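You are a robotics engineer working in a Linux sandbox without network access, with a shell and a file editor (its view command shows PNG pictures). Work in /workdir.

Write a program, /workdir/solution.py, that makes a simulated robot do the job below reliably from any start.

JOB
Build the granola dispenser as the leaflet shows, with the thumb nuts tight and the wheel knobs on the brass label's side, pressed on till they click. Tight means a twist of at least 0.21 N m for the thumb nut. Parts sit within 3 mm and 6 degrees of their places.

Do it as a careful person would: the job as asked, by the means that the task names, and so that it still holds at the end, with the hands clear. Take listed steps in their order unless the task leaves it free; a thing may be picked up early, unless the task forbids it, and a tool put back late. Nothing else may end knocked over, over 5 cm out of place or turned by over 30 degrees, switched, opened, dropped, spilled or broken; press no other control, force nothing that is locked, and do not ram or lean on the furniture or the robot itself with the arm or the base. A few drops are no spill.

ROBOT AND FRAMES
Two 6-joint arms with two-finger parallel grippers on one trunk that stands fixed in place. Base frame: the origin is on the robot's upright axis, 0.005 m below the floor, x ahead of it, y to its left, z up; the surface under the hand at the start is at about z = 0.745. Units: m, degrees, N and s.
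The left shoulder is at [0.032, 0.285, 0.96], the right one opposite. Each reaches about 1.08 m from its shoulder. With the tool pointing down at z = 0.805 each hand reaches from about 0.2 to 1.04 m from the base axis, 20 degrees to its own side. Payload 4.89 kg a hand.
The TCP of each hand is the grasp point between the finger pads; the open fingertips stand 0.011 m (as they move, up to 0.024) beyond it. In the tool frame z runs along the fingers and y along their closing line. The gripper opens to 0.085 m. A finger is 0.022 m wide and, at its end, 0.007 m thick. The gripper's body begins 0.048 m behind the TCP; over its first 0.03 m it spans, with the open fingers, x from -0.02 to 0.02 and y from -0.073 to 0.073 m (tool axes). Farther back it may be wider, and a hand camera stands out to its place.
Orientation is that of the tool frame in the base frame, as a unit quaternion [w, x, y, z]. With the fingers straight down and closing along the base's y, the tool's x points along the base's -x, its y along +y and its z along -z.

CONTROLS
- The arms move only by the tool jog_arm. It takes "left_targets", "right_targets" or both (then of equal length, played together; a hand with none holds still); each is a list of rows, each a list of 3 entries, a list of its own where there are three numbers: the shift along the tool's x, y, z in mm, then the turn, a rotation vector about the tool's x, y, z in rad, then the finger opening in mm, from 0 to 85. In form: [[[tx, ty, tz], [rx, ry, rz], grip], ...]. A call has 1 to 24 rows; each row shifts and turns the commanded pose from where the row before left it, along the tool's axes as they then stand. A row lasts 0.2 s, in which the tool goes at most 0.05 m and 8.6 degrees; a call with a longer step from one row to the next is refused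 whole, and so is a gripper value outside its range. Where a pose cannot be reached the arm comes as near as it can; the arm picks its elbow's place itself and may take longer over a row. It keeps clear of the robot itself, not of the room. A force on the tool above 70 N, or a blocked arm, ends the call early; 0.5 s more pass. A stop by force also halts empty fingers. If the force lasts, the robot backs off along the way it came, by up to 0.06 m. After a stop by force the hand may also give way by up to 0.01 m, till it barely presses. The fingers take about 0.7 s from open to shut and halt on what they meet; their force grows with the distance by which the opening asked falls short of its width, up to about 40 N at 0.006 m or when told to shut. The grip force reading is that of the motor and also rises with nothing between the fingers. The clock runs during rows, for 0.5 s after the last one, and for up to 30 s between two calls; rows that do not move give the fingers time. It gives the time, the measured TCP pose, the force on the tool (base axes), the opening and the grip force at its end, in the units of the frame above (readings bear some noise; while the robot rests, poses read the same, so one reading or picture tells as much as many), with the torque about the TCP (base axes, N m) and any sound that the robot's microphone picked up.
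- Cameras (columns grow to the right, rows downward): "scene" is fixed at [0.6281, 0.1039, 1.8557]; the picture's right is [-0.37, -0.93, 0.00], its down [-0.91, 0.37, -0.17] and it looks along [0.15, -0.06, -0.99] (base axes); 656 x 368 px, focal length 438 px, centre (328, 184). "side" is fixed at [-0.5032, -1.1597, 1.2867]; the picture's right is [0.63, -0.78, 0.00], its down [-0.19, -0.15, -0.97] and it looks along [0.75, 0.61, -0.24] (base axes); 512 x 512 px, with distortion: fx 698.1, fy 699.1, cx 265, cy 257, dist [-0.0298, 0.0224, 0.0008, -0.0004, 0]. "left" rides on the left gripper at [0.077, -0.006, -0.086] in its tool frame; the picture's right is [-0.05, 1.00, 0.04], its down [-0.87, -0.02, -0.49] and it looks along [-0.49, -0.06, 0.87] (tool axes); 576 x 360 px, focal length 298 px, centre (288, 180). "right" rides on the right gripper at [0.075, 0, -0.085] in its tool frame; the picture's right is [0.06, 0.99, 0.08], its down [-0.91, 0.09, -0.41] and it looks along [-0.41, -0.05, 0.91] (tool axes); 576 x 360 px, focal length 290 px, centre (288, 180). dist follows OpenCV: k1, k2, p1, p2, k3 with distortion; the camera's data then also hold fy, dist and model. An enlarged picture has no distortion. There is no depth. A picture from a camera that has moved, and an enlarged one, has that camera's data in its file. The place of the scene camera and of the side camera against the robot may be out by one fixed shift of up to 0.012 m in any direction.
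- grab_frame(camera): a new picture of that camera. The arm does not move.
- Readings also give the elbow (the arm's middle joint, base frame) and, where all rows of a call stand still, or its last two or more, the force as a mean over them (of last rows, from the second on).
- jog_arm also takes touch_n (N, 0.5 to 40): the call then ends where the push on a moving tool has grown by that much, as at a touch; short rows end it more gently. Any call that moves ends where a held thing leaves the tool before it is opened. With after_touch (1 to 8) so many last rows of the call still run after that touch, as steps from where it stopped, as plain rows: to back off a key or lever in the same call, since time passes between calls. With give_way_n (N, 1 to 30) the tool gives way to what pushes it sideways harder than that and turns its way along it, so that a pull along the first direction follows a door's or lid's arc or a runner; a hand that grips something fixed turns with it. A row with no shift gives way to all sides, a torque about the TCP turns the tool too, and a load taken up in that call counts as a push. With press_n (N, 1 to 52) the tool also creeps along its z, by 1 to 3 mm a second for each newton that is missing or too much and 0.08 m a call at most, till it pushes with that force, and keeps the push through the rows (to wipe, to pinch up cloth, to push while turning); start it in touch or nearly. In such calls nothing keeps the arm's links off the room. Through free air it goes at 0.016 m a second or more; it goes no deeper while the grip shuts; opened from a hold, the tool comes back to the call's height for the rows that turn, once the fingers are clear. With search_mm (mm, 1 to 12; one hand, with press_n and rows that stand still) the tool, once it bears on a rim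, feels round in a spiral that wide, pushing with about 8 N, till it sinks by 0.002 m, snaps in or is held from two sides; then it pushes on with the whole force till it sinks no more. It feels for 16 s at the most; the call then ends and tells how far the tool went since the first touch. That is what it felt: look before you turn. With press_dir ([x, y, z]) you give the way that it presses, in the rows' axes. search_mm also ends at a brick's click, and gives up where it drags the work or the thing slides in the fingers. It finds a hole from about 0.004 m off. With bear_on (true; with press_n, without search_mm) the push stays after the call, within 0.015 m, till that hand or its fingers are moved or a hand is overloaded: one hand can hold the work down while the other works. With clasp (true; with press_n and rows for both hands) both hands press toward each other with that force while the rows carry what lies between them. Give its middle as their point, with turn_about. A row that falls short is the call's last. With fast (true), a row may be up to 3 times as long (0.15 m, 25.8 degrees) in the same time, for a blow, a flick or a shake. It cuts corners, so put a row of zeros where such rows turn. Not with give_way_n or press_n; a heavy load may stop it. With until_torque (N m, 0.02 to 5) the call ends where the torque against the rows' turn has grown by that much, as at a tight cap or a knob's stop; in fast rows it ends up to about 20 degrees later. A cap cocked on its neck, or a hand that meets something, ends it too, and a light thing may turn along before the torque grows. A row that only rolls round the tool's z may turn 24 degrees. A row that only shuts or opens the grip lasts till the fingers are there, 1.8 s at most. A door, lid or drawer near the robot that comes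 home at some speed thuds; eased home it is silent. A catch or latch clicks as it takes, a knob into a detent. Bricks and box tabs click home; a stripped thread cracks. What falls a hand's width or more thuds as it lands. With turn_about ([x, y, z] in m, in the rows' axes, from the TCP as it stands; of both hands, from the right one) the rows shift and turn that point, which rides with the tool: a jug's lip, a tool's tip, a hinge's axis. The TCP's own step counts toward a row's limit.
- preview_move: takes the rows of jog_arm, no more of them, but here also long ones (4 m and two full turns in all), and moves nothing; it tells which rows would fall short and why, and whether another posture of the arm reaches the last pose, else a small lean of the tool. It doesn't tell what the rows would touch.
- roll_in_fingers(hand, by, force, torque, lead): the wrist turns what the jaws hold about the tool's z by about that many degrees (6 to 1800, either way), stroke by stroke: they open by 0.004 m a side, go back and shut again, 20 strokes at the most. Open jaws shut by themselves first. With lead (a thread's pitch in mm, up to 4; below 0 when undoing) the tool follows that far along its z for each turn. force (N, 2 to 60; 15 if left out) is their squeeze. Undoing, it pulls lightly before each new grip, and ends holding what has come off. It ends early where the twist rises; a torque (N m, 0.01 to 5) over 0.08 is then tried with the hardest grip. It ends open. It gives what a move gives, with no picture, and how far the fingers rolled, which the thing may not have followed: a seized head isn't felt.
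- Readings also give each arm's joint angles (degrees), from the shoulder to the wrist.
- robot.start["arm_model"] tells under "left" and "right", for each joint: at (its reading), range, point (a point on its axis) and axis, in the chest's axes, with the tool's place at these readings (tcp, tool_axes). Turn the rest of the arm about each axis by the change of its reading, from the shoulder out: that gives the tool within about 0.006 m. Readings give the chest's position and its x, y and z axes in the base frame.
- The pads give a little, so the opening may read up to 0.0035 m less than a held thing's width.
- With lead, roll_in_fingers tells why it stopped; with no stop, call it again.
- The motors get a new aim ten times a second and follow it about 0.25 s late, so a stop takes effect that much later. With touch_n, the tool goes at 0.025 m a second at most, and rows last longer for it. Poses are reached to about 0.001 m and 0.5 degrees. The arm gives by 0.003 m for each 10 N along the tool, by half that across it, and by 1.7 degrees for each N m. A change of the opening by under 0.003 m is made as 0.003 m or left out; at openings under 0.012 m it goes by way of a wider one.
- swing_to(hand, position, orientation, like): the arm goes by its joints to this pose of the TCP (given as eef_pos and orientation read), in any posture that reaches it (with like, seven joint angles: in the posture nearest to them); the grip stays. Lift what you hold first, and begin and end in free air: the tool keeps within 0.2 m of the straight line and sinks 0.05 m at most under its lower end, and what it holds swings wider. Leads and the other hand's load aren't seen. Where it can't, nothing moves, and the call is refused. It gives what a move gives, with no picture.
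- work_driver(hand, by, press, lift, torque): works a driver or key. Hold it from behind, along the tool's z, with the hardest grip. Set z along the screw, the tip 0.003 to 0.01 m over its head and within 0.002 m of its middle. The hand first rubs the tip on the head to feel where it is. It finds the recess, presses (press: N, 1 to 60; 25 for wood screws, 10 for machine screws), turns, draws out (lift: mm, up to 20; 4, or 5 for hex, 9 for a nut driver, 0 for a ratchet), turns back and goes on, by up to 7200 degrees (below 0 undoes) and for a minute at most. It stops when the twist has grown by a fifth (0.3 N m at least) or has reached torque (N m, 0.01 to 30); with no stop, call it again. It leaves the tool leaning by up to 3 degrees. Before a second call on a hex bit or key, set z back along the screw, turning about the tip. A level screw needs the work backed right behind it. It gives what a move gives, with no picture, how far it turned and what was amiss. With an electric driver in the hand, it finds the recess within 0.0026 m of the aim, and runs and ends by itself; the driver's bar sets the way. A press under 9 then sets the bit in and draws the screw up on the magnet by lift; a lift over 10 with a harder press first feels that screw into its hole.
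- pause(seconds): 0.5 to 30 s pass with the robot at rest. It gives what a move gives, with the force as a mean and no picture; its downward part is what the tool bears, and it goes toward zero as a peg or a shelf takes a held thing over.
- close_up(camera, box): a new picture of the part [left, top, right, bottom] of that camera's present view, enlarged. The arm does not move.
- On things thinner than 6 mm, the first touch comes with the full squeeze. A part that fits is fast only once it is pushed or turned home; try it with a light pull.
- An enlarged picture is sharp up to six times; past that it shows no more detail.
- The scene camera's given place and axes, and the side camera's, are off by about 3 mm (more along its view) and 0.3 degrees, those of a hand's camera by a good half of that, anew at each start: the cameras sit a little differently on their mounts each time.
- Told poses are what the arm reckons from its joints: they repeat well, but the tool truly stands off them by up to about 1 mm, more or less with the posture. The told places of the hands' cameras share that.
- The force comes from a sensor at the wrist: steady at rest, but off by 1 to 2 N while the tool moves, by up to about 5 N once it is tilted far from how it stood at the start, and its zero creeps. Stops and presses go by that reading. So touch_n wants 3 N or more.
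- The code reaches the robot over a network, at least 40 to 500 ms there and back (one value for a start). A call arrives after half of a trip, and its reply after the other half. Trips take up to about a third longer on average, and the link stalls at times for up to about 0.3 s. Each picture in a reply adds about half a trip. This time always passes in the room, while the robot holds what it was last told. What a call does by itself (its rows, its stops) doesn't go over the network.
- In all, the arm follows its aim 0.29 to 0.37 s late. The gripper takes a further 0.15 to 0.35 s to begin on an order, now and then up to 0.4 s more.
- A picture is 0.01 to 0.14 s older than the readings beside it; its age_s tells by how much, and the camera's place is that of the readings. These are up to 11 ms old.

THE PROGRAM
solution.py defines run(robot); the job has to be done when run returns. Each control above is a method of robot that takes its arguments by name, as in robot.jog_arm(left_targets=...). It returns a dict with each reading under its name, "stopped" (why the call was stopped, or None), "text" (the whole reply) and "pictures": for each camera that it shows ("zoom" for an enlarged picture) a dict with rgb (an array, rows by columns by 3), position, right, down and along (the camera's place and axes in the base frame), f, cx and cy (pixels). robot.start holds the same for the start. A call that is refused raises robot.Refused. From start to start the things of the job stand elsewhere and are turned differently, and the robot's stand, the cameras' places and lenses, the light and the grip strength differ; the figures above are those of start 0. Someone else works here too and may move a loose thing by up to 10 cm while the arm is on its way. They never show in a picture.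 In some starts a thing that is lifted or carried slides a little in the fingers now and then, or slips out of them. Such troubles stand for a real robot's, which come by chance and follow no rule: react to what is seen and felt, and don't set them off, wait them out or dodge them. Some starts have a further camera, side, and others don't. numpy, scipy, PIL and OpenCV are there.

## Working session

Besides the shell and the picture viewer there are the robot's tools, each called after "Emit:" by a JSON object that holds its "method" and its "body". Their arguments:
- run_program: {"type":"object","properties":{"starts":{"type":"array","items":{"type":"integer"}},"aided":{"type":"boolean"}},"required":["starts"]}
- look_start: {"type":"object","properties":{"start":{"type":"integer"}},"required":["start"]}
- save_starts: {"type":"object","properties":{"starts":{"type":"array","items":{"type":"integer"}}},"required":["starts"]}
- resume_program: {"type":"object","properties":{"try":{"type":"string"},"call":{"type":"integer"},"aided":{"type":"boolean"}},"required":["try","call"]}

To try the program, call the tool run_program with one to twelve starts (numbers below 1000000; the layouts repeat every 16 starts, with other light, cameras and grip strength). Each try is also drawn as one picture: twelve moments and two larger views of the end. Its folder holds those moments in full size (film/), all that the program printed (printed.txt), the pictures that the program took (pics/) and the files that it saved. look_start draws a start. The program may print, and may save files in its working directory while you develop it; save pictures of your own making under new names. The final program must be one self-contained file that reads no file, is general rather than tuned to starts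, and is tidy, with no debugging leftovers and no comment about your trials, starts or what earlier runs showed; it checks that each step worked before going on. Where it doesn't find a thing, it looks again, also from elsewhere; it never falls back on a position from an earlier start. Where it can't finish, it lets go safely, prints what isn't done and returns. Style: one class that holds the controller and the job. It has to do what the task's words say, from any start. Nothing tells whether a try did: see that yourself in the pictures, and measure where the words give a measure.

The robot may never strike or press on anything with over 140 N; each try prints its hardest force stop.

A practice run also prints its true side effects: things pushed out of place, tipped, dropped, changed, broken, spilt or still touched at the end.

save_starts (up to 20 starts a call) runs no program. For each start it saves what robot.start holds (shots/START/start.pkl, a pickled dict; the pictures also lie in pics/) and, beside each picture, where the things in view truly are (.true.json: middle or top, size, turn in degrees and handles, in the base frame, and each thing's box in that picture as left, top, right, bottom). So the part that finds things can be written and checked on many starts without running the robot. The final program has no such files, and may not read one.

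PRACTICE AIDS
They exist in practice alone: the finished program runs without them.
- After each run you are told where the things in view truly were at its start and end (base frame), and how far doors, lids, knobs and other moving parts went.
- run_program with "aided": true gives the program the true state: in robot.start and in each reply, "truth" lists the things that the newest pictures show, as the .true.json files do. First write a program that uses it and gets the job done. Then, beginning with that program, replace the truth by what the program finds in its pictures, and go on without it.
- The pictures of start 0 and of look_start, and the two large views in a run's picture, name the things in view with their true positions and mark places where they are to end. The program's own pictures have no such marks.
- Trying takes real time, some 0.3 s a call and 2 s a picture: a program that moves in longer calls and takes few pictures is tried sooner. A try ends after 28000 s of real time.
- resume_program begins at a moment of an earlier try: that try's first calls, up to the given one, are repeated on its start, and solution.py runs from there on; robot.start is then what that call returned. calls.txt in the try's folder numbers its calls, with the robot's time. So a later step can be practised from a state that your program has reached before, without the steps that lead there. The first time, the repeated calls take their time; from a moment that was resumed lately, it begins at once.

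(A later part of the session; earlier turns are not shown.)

```bash
cd /workdir && wc -l src/*.py && cat src/00_head.py src/03_arm.py src/05_shapes.py
```

```text
  178 src/00_head.py
   84 src/03_arm.py
   84 src/05_shapes.py
  193 src/10_motion.py
  171 src/15_look.py
   85 src/20_fit.py
  186 src/25_survey.py
  145 src/30_plan.py
  371 src/40_job.py
 1497 total
"""Builds the granola dispenser with two arms.

The scene camera finds the parts roughly. The hand cameras, calibrated on the bridge plate, fit
each part's edges to get its exact pose: on the table, in the fingers and once it is in its place.
Poses are 4 x 4 matrices in the base frame; lengths are in metres, except in the drawings (mm).
"""
import itertools
from types import SimpleNamespace

import cv2
import numpy as np
from scipy.spatial import ConvexHull
from scipy.spatial.distance import cdist
from scipy.spatial.transform import Rotation

MM = 0.001
HANDS = ("left", "right")
SIDE = {"left": 1.0, "right": -1.0}
UP = np.array([0.0, 0.0, 1.0])


# ---------------------------------------------------------------------------------- geometry

def shift(x=0.0, y=0.0, z=0.0):
    pose = np.eye(4)
    pose[:3, 3] = x, y, z
    return pose


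def turn(axis, degrees):
    i, j = {"x": (1, 2), "y": (2, 0), "z": (0, 1)}[axis]
    pose = np.eye(4)
    pose[i, i] = pose[j, j] = np.cos(np.radians(degrees))
    pose[j, i] = np.sin(np.radians(degrees))
    pose[i, j] = -pose[j, i]
    return pose


def nudge(six):
    """The pose made of a shift and a rotation vector."""
    pose = shift(*six[:3])
    pose[:3, :3] = cv2.Rodrigues(np.array(six[3:6], float))[0]
    return pose


def inv(pose):
    return np.linalg.inv(pose)


def carry(pose, points):
    return points @ pose[:3, :3].T + pose[:3, 3]


def unit(vectors):
    return vectors / (np.linalg.norm(vectors, axis=-1, keepdims=True) + 1e-12)


def wrap(degrees, period=360.0):
    return (degrees + period / 2) % period - period / 2


def heading(vector):
    return np.degrees(np.arctan2(vector[1], vector[0]))


def angle_between(a, b):
    return np.degrees(np.arccos(np.clip(unit(a) @ unit(b), -1, 1)))


def rotvec(pose):
    return Rotation.from_matrix(pose[:3, :3]).as_rotvec()


def gap(a, b):
    """How far two poses lie apart, in metres and in degrees."""
    return np.linalg.norm(a[:3, 3] - b[:3, 3]), np.degrees(np.linalg.norm(rotvec(inv(a) @ b)))


# ------------------------------------------------------------------------------------ solids
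# A shape is a list of boxes and rods; one marked "cut" is taken out of those before it.

def box(length, width, bottom, top, x=0.0, y=0.0, cut=False, frame=np.eye(4), rod=False, seen=True):
    pose = frame @ shift(x * MM, y * MM, (bottom + top) / 2 * MM)
    half = np.array([length, width, top - bottom]) / 2 * MM
    return SimpleNamespace(pose=pose, back=inv(pose), half=half, cut=cut, rod=rod, seen=seen)


def rod(diameter, bottom, top, **more):
    return box(diameter, diameter, bottom, top, rod=True, **more)


def beyond(solid, points):
    """How far points lie beyond each pair of a solid's faces; all below zero means inside."""
    local = np.abs(carry(solid.back, points))
    if solid.rod:
        return np.stack([np.hypot(local[..., 0], local[..., 1]), local[..., 2]], -1) - solid.half[1:]
    return local - solid.half


def inside(shape, points):
    filled = np.zeros(points.shape[:-1], bool)
    for solid in shape:
        filled[beyond(solid, points).max(-1) < 0] = not solid.cut
    return filled


def distance_to(shape, points):
    """Distance of points from a shape, with its hollows counted as filled."""
    nearest = np.full(points.shape[:-1], np.inf)
    for solid in shape:
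        if not solid.cut:
            over = beyond(solid, points)
            nearest = np.minimum(nearest, np.linalg.norm(np.maximum(over, 0), axis=-1) + np.minimum(over.max(-1), 0))
    return nearest


def hides(shape, points, eye):
    """Which points the shape hides from the eye."""
    spans = []
    for solid in shape:
        start = carry(solid.back, points)
        way = unit(carry(solid.back, eye) - start) + 1e-9
        ends = np.stack([(-solid.half - start) / way, (solid.half - start) / way])
        enter, leave = ends.min(0).max(1), ends.max(0).min(1)
        if solid.rod:
            a = (way[:, :2] ** 2).sum(1)
            b = (way[:, :2] * start[:, :2]).sum(1)
            root = np.sqrt(np.maximum(b * b - a * ((start[:, :2] ** 2).sum(1) - solid.half[0] ** 2), 0))
            enter, leave = np.maximum(enter, (-b - root) / a), np.minimum(leave, (-b + root) / a)
        spans.append((enter, leave))
    probes = np.maximum(np.concatenate(spans), 0) + 0.4 * MM
    filled = np.zeros(probes.shape, bool)
    for solid, (enter, leave) in zip(shape, spans):
        filled[(probes > enter) & (probes < leave)] = not solid.cut
    return (filled & (probes < np.linalg.norm(eye - points, axis=1))).any(0)


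def creases(shape, spacing):
    """Points along a shape's edges, and the edges' directions there."""
    rows = []
    for solid in (solid for solid in shape if solid.seen):
        local = []
        if solid.rod:
            count = max(24, int(2 * np.pi * solid.half[0] / spacing))
            for angle, end in itertools.product(np.arange(count) * 2 * np.pi / count, (-1, 1)):
                out = np.array([np.cos(angle), np.sin(angle), 0])
                local.append(((out + end * UP) * solid.half, np.cross(UP, out), out))
        else:
            for axis, a, b in itertools.product(range(3), (-1, 1), (-1, 1)):
                along, first, second = np.roll(np.eye(3), -axis, 0)
                count = int(2 * solid.half[axis] / spacing)
                for part in (np.arange(count) + 0.5) / max(count, 1) * 2 - 1:
                    local.append(((part * along + a * first + b * second) * solid.half, along, first))
        placed = np.array(local) @ solid.pose[:3, :3].T
        placed[:, 0] += solid.pose[:3, 3]
        rows.append(placed)
    points, along, first = np.concatenate(rows).transpose(1, 0, 2)
    second = np.cross(along, first)
    around = sum(inside(shape, points + 0.1 * MM * (a * first + b * second)).astype(int)
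                 for a, b in itertools.product((-1, 1), repeat=2))
    return points[around % 2 == 1], along[around % 2 == 1]


def flanks(shape, eye, spacing):
    """Points along the outlines of a shape's rods as the eye sees them, and their directions."""
    points, along = [np.zeros((0, 3))], [np.zeros((0, 3))]
    for solid in shape:
        local = carry(solid.back, eye)
        if solid.rod and solid.seen and not solid.cut and np.hypot(*local[:2]) > 3 * solid.half[0]:
            heights = np.arange(spacing / 2 - solid.half[2], solid.half[2], spacing)
            for side in (-1, 1):
                angle = np.arctan2(local[1], local[0]) + side * np.arccos(solid.half[0] / np.hypot(*local[:2]))
                rim = solid.half[0] * np.array([np.cos(angle), np.sin(angle), 0])
                points.append(carry(solid.pose, rim + heights[:, None] * UP))
                along.append(np.tile(solid.pose[:3, 2], (len(heights), 1)))
    return np.concatenate(points), np.concatenate(along)


# --------------------------------------------------------------------------------------- arm
# Joint angles are in degrees, from the shoulder to the wrist, without the reading that is always 0.

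SHOULDER = {hand: np.array([0.06, 0.42 * SIDE[hand], 0.96]) for hand in HANDS}
UPPER_ARM, FOREARM, WRIST_ASIDE, WRIST_AHEAD, HAND_LENGTH = 0.425, 0.392, 0.134, 0.1, 0.242
JOINT_RANGE = np.array([(-120, 120), (-45, 108), (7, 155), (-60, 268), (25, 155), (-170, 170)])
DOWN = turn("y", 180)
REST = {hand: shift(0.27, 0.74 * SIDE[hand], 1.08) @ turn("z", 60 * SIDE[hand]) @ DOWN for hand in HANDS}
PAD = np.array([(x, 0, -z) for x in range(-11, 12) for z in range(38)]) * MM  # a pad's face, from its tip
APPROACH = 0.08  # the hand comes in along its axis from this far
EASY_REACH = 0.87  # from the shoulder, with the fingers straight down
SLACK = 0.014  # the fingers open this much wider than a part


def arm_frames(hand, joints):
    """Frames at the elbow, at the forearm's end, at the wrist's middle and at the TCP."""
    side = SIDE[hand]
    elbow = shift(*SHOULDER[hand]) @ turn("z", -side * joints[0]) @ turn("y", joints[1]) @ shift(z=UPPER_ARM)
    fore = elbow @ turn("y", joints[2]) @ shift(z=FOREARM) @ turn("y", -joints[3])
    wrist = fore @ shift(WRIST_AHEAD, -side * WRIST_ASIDE) @ turn("x", side * (joints[4] - 90))
    return elbow, fore, wrist, wrist @ turn("z", side * joints[5]) @ shift(z=-HAND_LENGTH) @ DOWN


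def arm_joints(hand, pose):
    """The joint angles for a tool pose with the elbow up, or None if it is out of reach."""
    side, along = SIDE[hand], pose[:3, 2]
    wrist = pose[:3, 3] - HAND_LENGTH * along - SHOULDER[hand]
    if np.hypot(*wrist[:2]) < 0.25:
        return None
    bearing = np.arctan2(wrist[1], wrist[0]) + side * np.arcsin(WRIST_ASIDE / np.hypot(*wrist[:2]))
    out, across = np.array([np.cos(bearing), np.sin(bearing), 0]), np.array([-np.sin(bearing), np.cos(bearing), 0])
    pitch = np.arctan2(along @ out, -along[2])
    ahead = np.cos(pitch) * out + np.sin(pitch) * UP
    reach, height = wrist @ out - WRIST_AHEAD * np.cos(pitch), wrist[2] - WRIST_AHEAD * np.sin(pitch)
    bend = (reach ** 2 + height ** 2 - UPPER_ARM ** 2 - FOREARM ** 2) / (2 * UPPER_ARM * FOREARM)
    if abs(bend) > 1:
        return None
    elbow = np.arccos(bend)
    lift = np.arctan2(reach, height) - np.arctan2(FOREARM * np.sin(elbow), UPPER_ARM + FOREARM * bend)
    roll = np.arctan2(-pose[:3, 1] @ ahead, -pose[:3, 0] @ ahead)
    joints = np.degrees([-side * bearing, lift, elbow, lift + elbow + pitch,
                         np.pi / 2 + side * np.arcsin(np.clip(along @ across, -1, 1)), side * roll])
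    return joints if ((joints > JOINT_RANGE[:, 0]) & (joints < JOINT_RANGE[:, 1])).all() else None


def fingertip(opening):
    """How far the fingertips stand beyond the TCP: they swing forward as they shut."""
    return np.sqrt(0.057 ** 2 - (opening / 2 - 0.006) ** 2) - 0.0328


def finger_balls(opening):
    """Balls (x, y, z, radius in the tool frame) that fill the fingers."""
    tip = fingertip(opening)
    # Each row: distance from the tip, from the pad's face and from the finger's middle plane; radius.
    rows = np.array([(3, 3.5, 8, 3.8), (3, 3.5, 2.5, 3.8), (12, 6.5, 5, 7), (21, 6.5, 5, 7), (31, 6.5, 5, 7),
                     (45, 10, 6, 11), (50, 24, 6, 11), (66, 20, 6, 16)]) * MM
    return np.array([(a * x, b * (opening / 2 + y), tip - back, radius)
                     for back, y, x, radius in rows for a in (-1, 1) for b in (-1, 1)])


def finger_screen(opening):
    """The fingers as solids in the tool frame, somewhat enlarged, for what they hide from the hand's camera."""
    tip, face = fingertip(opening) / MM, opening / 2 / MM
    return [box(42, 150, -100, -46)] + [solid for side in (-1, 1) for solid in (
        box(25, 17, tip - 40, tip + 1.5, y=side * (face + 7)), box(32, 40, tip - 62, tip - 36, y=side * (face + 15)))]


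# Gripper body, camera and wrist, with some room to spare.
HAND_BALLS = MM * np.array([(0, y, -68, 21) for y in (-54, -28, 28, 54)] + [(0, y, -60, 13) for y in (-12, 12)]
                           + [(0, 0, -z, 47) for z in (118, 150, 185)] + [(0, 0, -225, 56), (0, 0, -262, 56)]
                           + [(81, 0, -98, 29), (56, 0, -114, 18), (-43, 0, -99, 28)])


def arm_balls(hand, joints, opening):
    """Balls in the base frame that fill an arm, the fingers first."""
    elbow, fore, wrist, tool = arm_frames(hand, joints)
    balls = np.concatenate([finger_balls(opening), HAND_BALLS])
    balls[:, :3] = carry(tool, balls[:, :3])
    aside = -SIDE[hand] * WRIST_ASIDE * fore[:3, 1]
    links = [fore[:3, 3] + part * aside for part in (0, 0.5, 1)] + [fore[:3, 3] + aside + 0.05 * fore[:3, 0]]
    links += list(np.linspace(fore[:3, 3], elbow[:3, 3], 7)[1:])
    return np.concatenate([balls, np.c_[links, np.full(len(links), 0.058)]])


def walls(length, width, bottom, top, thick):
    return ([box(thick, width, bottom, top, x=side * (length - thick) / 2) for side in (-1, 1)]
            + [box(length, thick, bottom, top, y=side * (width - thick) / 2) for side in (-1, 1)])


# ------------------------------------------------------------------------------------- parts
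# Drawn at their largest size, each from the middle of its foot; the wheel from its middle.
# The brass label is on the base's -y side, and the wheel's long axle end points along -y.

BAY, POST = 51, 126
AXLE, EASEL = turn("x", 90), turn("y", 31)
DRAWINGS = {
    "base": [box(292.5, 138.3, 2, 14.8), box(280, 80, 10, 16, seen=False)]
    + [solid for x in (-BAY, BAY) for solid in (box(90.8, 65, 16, 19.5, x), box(85.6, 59.6, 16, 19.5, x, cut=True))]
    + [solid for x in (-POST, POST) for solid in (rod(23.6, 16, 83.4, x=x), rod(7.8, 83.4, 106, x=x))],
    "bridge": [box(284, 58, 0, 10)] + [box(35, 31, 0, 10, x, cut=True) for x in (-BAY, BAY)]
    + [rod(9.5, 0, 10, x=x, cut=True) for x in (-POST, POST)],
    "dish": [box(84, 58, 0, 16), box(79, 53, 3, 16, cut=True)],
    "nut": [rod(30, 5, 15), rod(8.5, 5, 15, cut=True)],
    "chute": [box(34, 30, 2, 22), box(54, 44, 22, 76), box(48, 38, 25, 76, cut=True), box(28, 24, 0, 25, cut=True),
              box(9.2, 44, 43.4, 76, cut=True)],
    "wheel": [rod(8, -25.2, 42.8, frame=AXLE), rod(16, -17, 17, frame=AXLE)]
    + [box(41.7, 3, -17, 17, frame=AXLE @ turn("z", angle)) for angle in (0, 60, 120)],
    "knob": [rod(20, 0, 12), rod(34, 12, 24)],
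    "hopper": [box(61, 51, 0, 14.3), box(55, 45, 0, 12, cut=True, seen=False), box(48, 38, 12, 14.3, cut=True),
               box(94, 58, 117.7, 118), box(88, 52, 117.7, 118, cut=True)],
    "lid": [box(87, 51, 0.5, 6.5), box(95.8, 59.6, 6.5, 9.6), box(39.4, 12, 9.6, 27)],
    # The leaflet's lowest part, with its picture of the dispenser from above.
    "leaflet": [box(1, 420, 0, 100, 0.5, frame=EASEL), box(9, 440, 90, 110, cut=True, seen=False, frame=EASEL),
                box(0.6, 136, 11, 75, y=-124, frame=EASEL), box(1.2, 90, 30, 57, y=-124, frame=EASEL)],
    "pads": [box(22, 6.65, -26.2, 11.3, y=side * 46) for side in (-1, 1)]
    + [box(16, 7, -25, 5, y=side * 52.8, seen=False) for side in (-1, 1)]
    + [box(5, 110, 8.5, 12, x=side * 11, cut=True, seen=False) for side in (-1, 1)],
}
# What the fingers and the arm have to keep off.
BODIES = dict(DRAWINGS, dish=[box(84, 58, 0, 3)] + walls(84, 58, 0, 16, 2.5), nut=[rod(30, 0, 15)],
              wheel=[rod(8, -26, 43, frame=AXLE), rod(42, -17, 17, frame=AXLE)],
              leaflet=[box(120, 450, 0, 310, 55, frame=turn("y", 27)), box(180, 450, 0, 30, 95)],
              hopper=[box(62, 52, 0, 30), box(94, 58, 30, 60)] + walls(94, 58, 60, 118, 3))
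# Height of a drawing's origin when the part rests on the table.
RESTING = dict.fromkeys(DRAWINGS, 0.0) | {"wheel": 18.9}
# Ways to hold a part: turn of the closing line from the part's y, width between the pads, middle of the
# contact, lowest height for the fingertips, and a cost; from 6 on: only to fetch the part nearer.
GRIPS = {
    "dish": [(0, 58, (0, 0, 12), 5, 0), (90, 2.5, (40.7, 0, 12), 5, 6)],
    "bridge": [(0, 58, (0, 0, 8), 2, 0)],
    "nut": [(0, 30, (0, 0, 10), 4, 0)],
    "chute": [(90, 54, (0, 0, 65), 52, 0), (0, 44, (0, 0, 65), 52, 0.3)],
    "wheel": [(0, 69, (0, -8.8, 0), -12, 0), (90, 8, (0, -40, 0), -10, 6)],
    "knob": [(0, 34, (0, 0, 18), 4, 0)],
    "hopper": [(0, 58, (0, 0, 105), 90, 0), (0, 58, (28, 0, 103), 86, 1), (90, 3, (45.5, 0, 108), 96, 6)],
    "click": [(0, 75, (0, -15.5, 11), 6, 0), (0, 81, (0, -13.5, 0), -8, 0)],  # on a chute's back and its knob's face
    "lid": [(0, 12, (0, 0, 21), 13, 0), (90, 40, (0, 0, 21), 13, 1)],
}
# Where a part shows its colour (a rectangle's half sides and height), and the ranges of its warmth
# (red over blue), greenness (green over red) and brightness. The plainest to tell come first.
COLOURS = {
    "bridge": ((100, 22, 10), (-0.06, 0.12), (-0.07, 0.06), (90, 256)),
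    "base": ((100, 55, 14), (0.02, 0.5), (-0.27, -0.01), (25, 170)),
    "lid": ((35, 22, 9.6), (-0.4, -0.02), (0.06, 0.45), (40, 220)),
    "knob": ((7, 7, 24), (-0.1, 0.22), (-0.1, 0.06), (0, 110)),
    "wheel": ((8, 10, 8), (0.22, 0.8), (-0.5, -0.13), (50, 200)),
    "nut": ((7, 7, 15), (0.08, 0.7), (-0.22, 0.02), (40, 240)),
    "hopper": ((27, 22, 13), (-0.3, 0.13), (-0.02, 0.35), (45, 190)),
    "chute": ((25, 20, 72), (-0.05, 0.15), (-0.09, 0.05), (100, 256)),
    "dish": ((20, 10, 3), (-0.06, 0.14), (-0.07, 0.05), (40, 256)),
}
AREA, AREA_SIZE, CELL = shift(0.46, -0.9), (0.76, 1.8), 2 * MM  # where parts are looked for, and how finely
OVERVIEWS = ((0.78, 0.25, 15), (0.75, 0.55, 15), (0.62, 0.2, 0), (0.95, 0.15, 25), (0.95, 0.5, 25))  # x, y and lean
SPOTTED = 0.25  # the least merit of a part that is found anew
ROUND = ("nut", "knob")
SEEN = 0.36  # a part counts as seen when this share of its edges is found
TILTS = (0, 10, 20, 30, 38, 45, 52, 60)
# Where each part belongs: on which part, how high over the table, and how deep it goes in.
SEATS = {
    "dish": ("base", 16, 3.5), "bridge": ("base", 83.8, 25), "nut": ("bridge", 93.8, 15), "chute": ("bridge", 71.6, 22),
    "wheel": ("chute", 119.2, 50), "knob": ("chute", 119.2, 12), "hopper": ("chute", 136, 12), "lid": ("hopper", 247.5, 6.5),
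}
PITCH, TORQUE = 1.25, 0.33  # the studs' thread (mm), and the twist (N m) that the nuts are given
RUN_DOWN = (1300, 5000)  # a nut that runs down its stud properly turns by so many degrees
# Close fits on a loose part: the mouth's length and width, and 1 for a collar or -1 for a plug.
MOUTHS = {"hopper": (55, 45, 1), "lid": (87, 51, -1)}
```

```bash
cd /workdir && cat src/10_motion.py src/15_look.py
```

```text
class DispenserBuilder:
    """The controller and the job. A step that can't be done raises RuntimeError."""

    def __init__(self, robot):
        self.robot = robot
        self.state = dict(robot.start)
        self.opening = {hand: min(self.width(hand), 0.085) for hand in HANDS}
        self.held = dict.fromkeys(HANDS)
        self.aim = {hand: self.tool(hand) for hand in HANDS}
        self.lenses = robot.start["pictures"]
        self.mount = {hand: inv(self.tool(hand)) @ self.camera_pose(self.lenses[hand]) for hand in HANDS}
        self.lens_error = {camera: np.eye(4) for camera in self.lenses}
        self.edges = {kind: creases(shape, 1.6 * MM) for kind, shape in DRAWINGS.items()}
        self.corners = {kind: creases(shape, 7 * MM)[0] for kind, shape in BODIES.items()}
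        self.scale = 0.967
        self.table = 0.74
        self.things = []
        self.bounds = None
        self.snaps = 0

    # ------------------------------------------------------------------------------- readings

    def call(self, control, **arguments):
        reply = getattr(self.robot, control)(**arguments)
        self.state.update(reply)
        self.snaps += any(sound in line for line in reply["text"].splitlines() if "heard" in line for sound in ("snap", "click"))
        return reply

    def tool(self, hand):
        pose = shift(*self.state[hand + "_eef_pos"])
        pose[:3, :3] = Rotation.from_quat(np.roll(self.state[hand + "_orientation"], -1)).as_matrix()
        return pose

    def joints(self, hand):
        return np.delete(self.state[hand + "_joint angles"], 2)

    def width(self, hand):
        return self.state[hand + "_gripper_width"]

    def force(self, hand):
        return np.array(self.state[hand + "_ft_force"])

    def at(self, x=0.0, y=0.0, z=0.0):
        """A shift given in the drawings' measures."""
        return shift(*np.array([x, y, z]) * self.scale * MM)

    # ------------------------------------------------------------------------------ clearance

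    def room_around(self, balls, things):
        """The least distance from balls to any of the things."""
        least = 0.1
        for thing in things:
            local = carry(inv(self.sized(thing.pose)), balls[:, :3])
            corners = self.corners[thing.kind]
            near = np.maximum(local - corners.max(0), corners.min(0) - local).max(1) < balls[:, 3] + 0.04
            if near.any():
                least = min(least, (distance_to(BODIES[thing.kind], local[near]) * self.scale - balls[near, 3]).min())
        return least

    def room(self, hand, joints, opening, things, load=None, alone=False):
        """The least distance of an arm and its load from the things, the other arm and the furniture."""
        balls = arm_balls(hand, joints, opening)
        if (balls[:, 2] - balls[:, 3]).min() < self.table - 1.0 * MM:
            return -1.0
        if load is not None:
            corners = carry(arm_frames(hand, joints)[3] @ self.sized(load.in_hand), self.corners[load.kind])
            balls = np.concatenate([balls, np.c_[corners, np.zeros(len(corners))]])
        least, other = self.room_around(balls, things), self.other(hand)
        if not alone:
            fixed = arm_balls(other, self.joints(other), self.width(other))
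            least = min(least, (cdist(balls[:, :3], fixed[:, :3]) - balls[:, 3:] - fixed[:, 3]).min())
        return least

    @staticmethod
    def other(hand):
        return HANDS[1 - HANDS.index(hand)]

    def standing(self, *but):
        """The things that are in no hand."""
        left_out = list(self.held.values()) + list(but)
        return [thing for thing in self.things if not thing.lost and not any(thing is one for one in left_out)]

    # --------------------------------------------------------------------------------- moving

    def jog(self, hand, poses, still=0, **options):
        """Leads a hand through poses, one to a row, and stays for some more rows. Gives the last reply."""
        chain = [self.aim[hand]] + list(poses)
        chain += chain[-1:] * still
        steps = [inv(a) @ b for a, b in zip(chain, chain[1:])]
        rows = [[(step[:3, 3] / MM).round(4).tolist(), rotvec(step).round(7).tolist(), float(self.opening[hand] / MM)]
                for step in steps]
        for first in range(0, len(rows), 24):
            reply = self.call("jog_arm", **{hand + "_targets": rows[first:first + 24]}, **options)
            if reply["stopped"]:
                break
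        self.expect(hand, chain[-1])
        load = self.held[hand]
        if load is not None and ("left the tool" in reply["text"] or self.width(hand) < load.hold.width - 5 * MM):
            load.pose, load.lost, self.held[hand] = self.tool(hand) @ load.in_hand, True, None
            raise RuntimeError(f"the {load.kind} slipped out of the fingers")
        return reply

    def expect(self, hand, pose):
        """Reckons the commanded pose: between the pose asked for and the measured one, and never far from that."""
        miss = inv(self.tool(hand)) @ pose
        limit = np.array([0.4 * MM] * 3 + [0.003] * 3)
        six = np.r_[miss[:3, 3], rotvec(miss)] / 2
        self.aim[hand] = self.tool(hand) @ nudge(six * (np.abs(six) < 1.5 * limit))

    @staticmethod
    def line(start, goal, step, angle=6.0):
        """Poses along the straight way from start to goal."""
        length, degrees = gap(start, goal)
        count = int(max(length / step, degrees / angle)) + 1
        change = inv(start) @ goal
        six = np.r_[change[:3, 3], rotvec(change)]
        return [start @ nudge(six * i / count) for i in range(1, count + 1)]

    def slide(self, hand, goal, step=0.015, still=0, **options):
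        return self.jog(hand, self.line(self.aim[hand], goal, step), still, **options)

    def settle(self, hand, goal, points=np.zeros((1, 3)), within=0.4 * MM):
        """Brings a hand to a pose, correcting it till the points (tool frame) are close to their places."""
        self.slide(hand, goal, still=2)
        for _ in range(3):
            if np.linalg.norm(carry(self.tool(hand), points) - carry(goal, points), axis=1).max() < within:
                break
            note('miss', pp(inv(self.tool(hand)) @ goal))
            self.jog(hand, [goal], still=1)

    def set_fingers(self, hand, opening):
        opening = float(np.clip(opening, 0, 0.085))
        if abs(opening - self.opening[hand]) > 0.5 * MM:
            self.opening[hand] = opening
            self.jog(hand, [], still=2)

    def raised(self, hand, pose, lift):
        """The pose lifted, and drawn toward the shoulder as far as the arm needs for that."""
        inward = unit((SHOULDER[hand] - pose[:3, 3]) * [1, 1, 0])
        for back in np.arange(0, 0.2 if lift > 0 else 0, 0.01):
            lifted = shift(*(back * inward + lift * UP)) @ pose
            joints = arm_joints(hand, lifted)
            if joints is not None and joints[2] > 20:
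                return lifted
        return pose

    def route(self, hand, goal):
        """Poses that lead up, across over everything on the table, and down to the goal."""
        start, load, things = self.aim[hand], self.held[hand], self.standing()
        straight = self.line(start, goal, 0.02)
        if gap(start, goal)[0] < 0.15 and all(self.free(hand, pose, 0.008) for pose in straight):
            return straight
        lowest = finger_balls(self.width(hand))[:, :3]
        if load is not None:
            lowest = np.concatenate([lowest, carry(self.sized(load.in_hand), self.corners[load.kind])])
        best, best_room = None, -np.inf
        for height in self.table + np.array([0.04, 0.07, 0.11, 0.15, 0.19, 0.24, 0.31, 0.37][3 * (load is None):]):
            over_start, over_goal = (self.raised(hand, pose, height - carry(pose, lowest)[:, 2].min()) for pose in (start, goal))
            first, last = arm_joints(hand, over_start), arm_joints(hand, over_goal)
            if last is None:
                continue
            first = self.joints(hand) if first is None else first
            fine = np.linspace(first, last, 25)
            frames = [arm_frames(hand, joints)[3] for joints in fine]
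            pace = np.array([gap(a, b) for a, b in zip(frames, frames[1:])]).max(0) / (0.044, 8.0)
            across = np.linspace(first, last, int(24 * pace.max()) + 2)
            least = min(self.room(hand, joints, self.width(hand), things, load) for joints in across)
            if least > best_room + 2 * MM:
                best_room = least
                best = (self.line(start, over_start, 0.025) + [arm_frames(hand, joints)[3] for joints in across[1:]]
                        + self.line(over_goal, goal, 0.025))
            if least > 0.025:
                break
        if best_room < 2 * MM:
            raise RuntimeError(f"the {hand} arm has no clear way")
        return best

    def travel(self, hand, goal):
        """Takes a hand to a pose in free air."""
        reply = self.jog(hand, self.route(hand, goal), still=2)
        note('travel miss', pp(inv(goal) @ self.tool(hand)))
        if not reply["stopped"] and gap(self.tool(hand), goal)[0] > 4 * MM:
            reply = self.slide(hand, goal, still=2)
        if reply["stopped"] or gap(self.tool(hand), goal)[0] > 6 * MM:
            raise RuntimeError(f"the {hand} arm didn't arrive: {reply['stopped']}")

    def parked(self, hand):
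        return gap(self.tool(hand), REST[hand])[0] < 0.02

    def park(self, hand):
        """Takes an arm back to its own side, clear of the table and of the scene camera's view."""
        if not self.parked(hand):
            self.travel(hand, REST[hand])
    # ------------------------------------------------------------------------------- pictures

    @staticmethod
    def camera_pose(picture):
        pose = shift(*picture["position"])
        pose[:3, :3] = Rotation.from_matrix(np.array([picture["right"], picture["down"], picture["along"]]).T).as_matrix()
        return pose

    def snap(self, camera, points=None):
        """A new view from a camera, enlarged as far as the given points allow."""
        lens = self.lenses[camera]
        size = np.array(lens["rgb"].shape[1::-1])
        part = 1.0
        if points is not None:
            pose = self.tool(camera) @ self.mount[camera] if camera in HANDS else self.camera_pose(lens)
            whole = SimpleNamespace(f=lens["f"], centre=np.array([lens["cx"], lens["cy"]]))
            where = np.clip(self.pixels(whole, carry(inv(pose @ self.lens_error[camera]), points)), 0, size)
            part = max((np.ptp(where, axis=0) / size).max(), 1 / 6)
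        if part > 0.9:
            picture = self.call("grab_frame", camera=camera)["pictures"][camera]
        else:
            corner = np.clip((where.min(0) + where.max(0) - part * size) / 2, 0, size * (1 - part))
            frame = [int(value) for value in (*corner, *(corner + part * size))]
            picture = self.call("close_up", camera=camera, box=frame)["pictures"]["zoom"]
        return self.view(camera, picture)

    def view(self, camera, picture):
        told = self.camera_pose(picture)
        view = SimpleNamespace(told=told, pose=told @ self.lens_error[camera], f=picture["f"], screens=[], levels={}, size=np.array(picture["rgb"].shape[1::-1]),
                               centre=np.array([picture["cx"], picture["cy"]]) - 0.5,
                               image=cv2.GaussianBlur(np.asarray(picture["rgb"], np.float32), (0, 0), 0.7))
        if camera in HANDS:
            view.tool = told @ inv(self.mount[camera])
            view.screens.append((finger_screen(self.width(camera)), view.tool))
        return view

    def around(self, kind, pose, margin):
        """Points that enclose a part with a margin."""
        corners = carry(self.sized(pose), self.corners[kind])
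        return np.concatenate([corners + margin * way for way in np.concatenate([np.eye(3), -np.eye(3)])[[0, 1, 3, 4]]])

    @staticmethod
    def edge_maps(image):
        """For eight directions, how clearly an edge of that direction passes at or next to each pixel."""
        slope_x, slope_y = (cv2.Sobel(image, cv2.CV_32F, *order) / 8 for order in ((1, 0), (0, 1)))
        xx, yy, xy = (slope_x ** 2).sum(2), (slope_y ** 2).sum(2), (slope_x * slope_y).sum(2)
        contrast = np.sqrt(xx + yy) / (image.mean(2) + 40)
        strength, doubled = contrast ** 2 / (contrast ** 2 + 0.06 ** 2), np.arctan2(-2 * xy, yy - xx)
        maps = []
        for direction in np.arange(8) * np.pi / 4:
            match = np.nan_to_num(strength * np.maximum(np.cos(doubled - np.float32(direction)), 0) ** 2)
            match = cv2.dilate(match, np.ones((3, 3)))
            maps.append(cv2.GaussianBlur(match, (0, 0), 0.7) - 0.5 * cv2.blur(match, (21, 21)))
        return np.array(maps)

    def search(self, view, kind, poses, shifts, screens=(), grain=0.7 * MM):
        """Tries each pose with each shift (base frame). Gives the one that suits the picture's edges best, and how well."""
        depth = np.linalg.norm(carry(self.sized(poses[0]), self.edges[kind][0]).mean(0) - view.pose[:3, 3])
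        shrink = min(1.0, depth / view.f / grain)
        maps = self.edge_maps(cv2.resize(view.image, None, fx=shrink, fy=shrink, interpolation=cv2.INTER_AREA))
        maps[:, [0, -1]] = maps[:, :, [0, -1]] = 0
        limit = np.array(maps.shape[:0:-1]) - 1
        local_shifts = (shifts @ view.pose[:3, :3]).astype(np.float32)
        best, best_score = poses[0], -1.0
        for pose in poses:
            points, along = self.outline(view, kind, self.sized(pose), screens, shifts.max() * view.f / depth)
            if len(points) < 15:
                continue
            chosen = np.linspace(0, len(points) - 1, min(len(points), 130)).astype(int)
            to_camera = inv(view.pose) @ self.sized(pose)
            local = carry(to_camera, points[chosen])
            tangent = self.pixels(view, carry(to_camera, (points + MM * along)[chosen])) - self.pixels(view, local)
            direction = np.round(heading(tangent.T) / 22.5).astype(int) % 8
            where = (self.pixels(view, local.astype(np.float32) + local_shifts[:, None]) + 0.5) * shrink
            where = np.clip(where, 0, limit).astype(int)
            scores = maps[direction, where[..., 1], where[..., 0]].mean(1)
            if scores.max() > best_score:
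                best, best_score = shift(*shifts[scores.argmax()]) @ pose, scores.max()
        return best, best_score

    @staticmethod
    def grid(first, second, reach, step=1.4 * MM):
        """Shifts along two directions that fill a circle."""
        steps = np.arange(-int(reach / step), int(reach / step) + 1) * step
        return np.array([a * first + b * second for a in steps for b in steps if np.hypot(a, b) <= reach])

    def refine(self, views, kind, pose, spread, screens=(), frame=None, reaches=(2.0, 1.2, 0.8, 0.5)):
        """Fits a part's pose; spread is how far it may be off along (mm) and about (degrees) the frame's axes."""
        frame = pose if frame is None else frame
        rest = self.sized(inv(frame) @ pose)
        spread = np.r_[np.array(spread[:3]) * MM, np.radians(spread[3:])]
        six, share = self.fit(views, kind, lambda x: frame @ nudge(x) @ rest, spread, screens, reaches)
        return frame @ nudge(six) @ inv(frame) @ pose, share

    def locate(self, view, kind, pose, reach, swing, screens=(), height=0.7, coarse=1.0):
        """Finds a standing thing within reach (m) and swing (degrees) of a pose. Gives its pose and the share of its edges seen."""
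        step = np.degrees(coarse * 1.6 * MM / np.abs(self.corners[kind][:, :2]).max())
        count = 0 if kind in ROUND else int(swing / step)
        centre = shift(*pose[:3, 3])
        poses = [centre @ turn("z", i * step) @ inv(centre) @ pose for i in range(-count, count + 1)]
        shifts = self.grid(*np.eye(3)[:2], reach, coarse * 1.4 * MM)
        rough, _ = self.search(view, kind, poses, shifts, screens, coarse * 0.7 * MM)

        def best(*starts):
            return max((self.refine([view], kind, start, (3 * coarse, 3 * coarse, height, 0.05, 0.05, 3), screens,
                                    shift(*start[:3, 3]), coarse * np.array([2.0, 1.2, 0.8, 0.5])) for start in starts),
                       key=lambda fit: fit[1])

        pose, share = best(rough, pose)
        if share < 0.7:  # one edge of a thin wall may have been taken for the other
            pose, share = best(pose, *(pose @ turn("z", way) @ shift(2.5 * MM) @ turn("z", -way) for way in (0, 90, 180, 270)))
        return pose, share

    def viewpoint(self, hand, point, bearing, lean, distance):
        """The tool pose from which the hand's camera looks at a point along a bearing, leaning from straight down."""
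        sight = unit(self.mount[hand][:3, :3] @ [0, -0.2, 1])
        pose = turn("z", bearing) @ turn("y", np.degrees(np.arctan2(-sight[0], sight[2])) - lean) @ DOWN
        pose[:3, 3] = point - pose[:3, :3] @ (self.mount[hand][:3, 3] + distance * sight)
        return pose

    def free(self, hand, pose, margin=0.02, alone=False):
        """Whether the hand, as it is, can stand at a pose."""
        joints = arm_joints(hand, pose)
        return (joints is not None and joints[2] > 12
                and self.room(hand, joints, self.width(hand), self.standing(), self.held[hand], alone) > margin)

    def calibrate(self, hand):
        """Learns from the open fingers' pads how the hand's camera truly sits. Tells whether they were seen well."""
        self.set_fingers(hand, 0.085)
        self.lens_error[hand] = np.eye(4)
        view = self.snap(hand, carry(self.tool(hand), self.edges["pads"][0] * 1.2))
        view.screens = []
        size, self.scale = self.scale, 1.0
        shifts = np.array(list(itertools.product(np.arange(-7, 7.1, 0.7) * MM, repeat=3)))
        rough, _ = self.search(view, "pads", [view.tool], shifts)
        pads, share = self.refine([view], "pads", rough, (2, 2, 2, 0.01, 0.01, 0.01))
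        self.scale = size
        if share > 0.65:
            self.lens_error[hand] = inv(view.pose) @ view.tool @ inv(pads) @ view.pose
        note('lens', pp(self.lens_error[hand]))
        return share > 0.65

    def gauge(self, views, thing):
        """Fits a part's pose and size to views from several sides. Gives them and the share of its edges seen."""
        first, _ = self.locate(views[0], thing.kind, thing.pose, 0.025, 4, height=10)
        first, _ = self.refine(views[:1], thing.kind, first, (3, 3, 10, 0.05, 0.05, 1), reaches=(5, 3, 2, 1))
        eye, fits = views[0].pose[:3, 3], []
        for grown in np.arange(-0.06, 0.061, 0.01):
            pose = shift(*grown * (first[:3, 3] - eye)) @ first
            x, share = self.fit(
                views, thing.kind, lambda x: self.sized(pose @ nudge(x)) @ np.diag([1 + grown + x[6]] * 3 + [1]),
                (0.005, 0.005, 0.005, 0.001, 0.001, 0.02, 0.01), reaches=(3, 2, 1.2, 0.8, 0.6))
            fits.append((pose @ nudge(x), self.scale * (1 + grown + x[6]), share))
        return max(fits, key=lambda fit: fit[2])

    def measure(self, hand, thing):
        """Learns the parts' size and the table's height by looking at a part from three sides."""
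        out = heading(thing.pose[:3, 3] - SHOULDER[hand])
        views = []
        for lean, distance in ((5, 0.38), (-15, 0.24), (40, 0.26)):
            tries = (self.viewpoint(hand, thing.pose[:3, 3], out, lean + more, distance + back)
                     for more in (0, -10, 10, 20, 30) for back in (0, 0.05, 0.1))
            pose = next((pose for pose in tries if self.free(hand, pose, 0.03)), None)
            if pose is not None:
                self.travel(hand, pose)
                views.append(self.snap(hand, self.around(thing.kind, thing.pose, 0.025)))
        pose, scale, share = self.gauge(views, thing)
        thing.lost = len(views) < 2 or share < 0.6
        if thing.lost:
            raise RuntimeError(f"the {thing.kind} couldn't be measured")
        thing.pose, self.scale, self.table = pose, scale, pose[2, 3]
```

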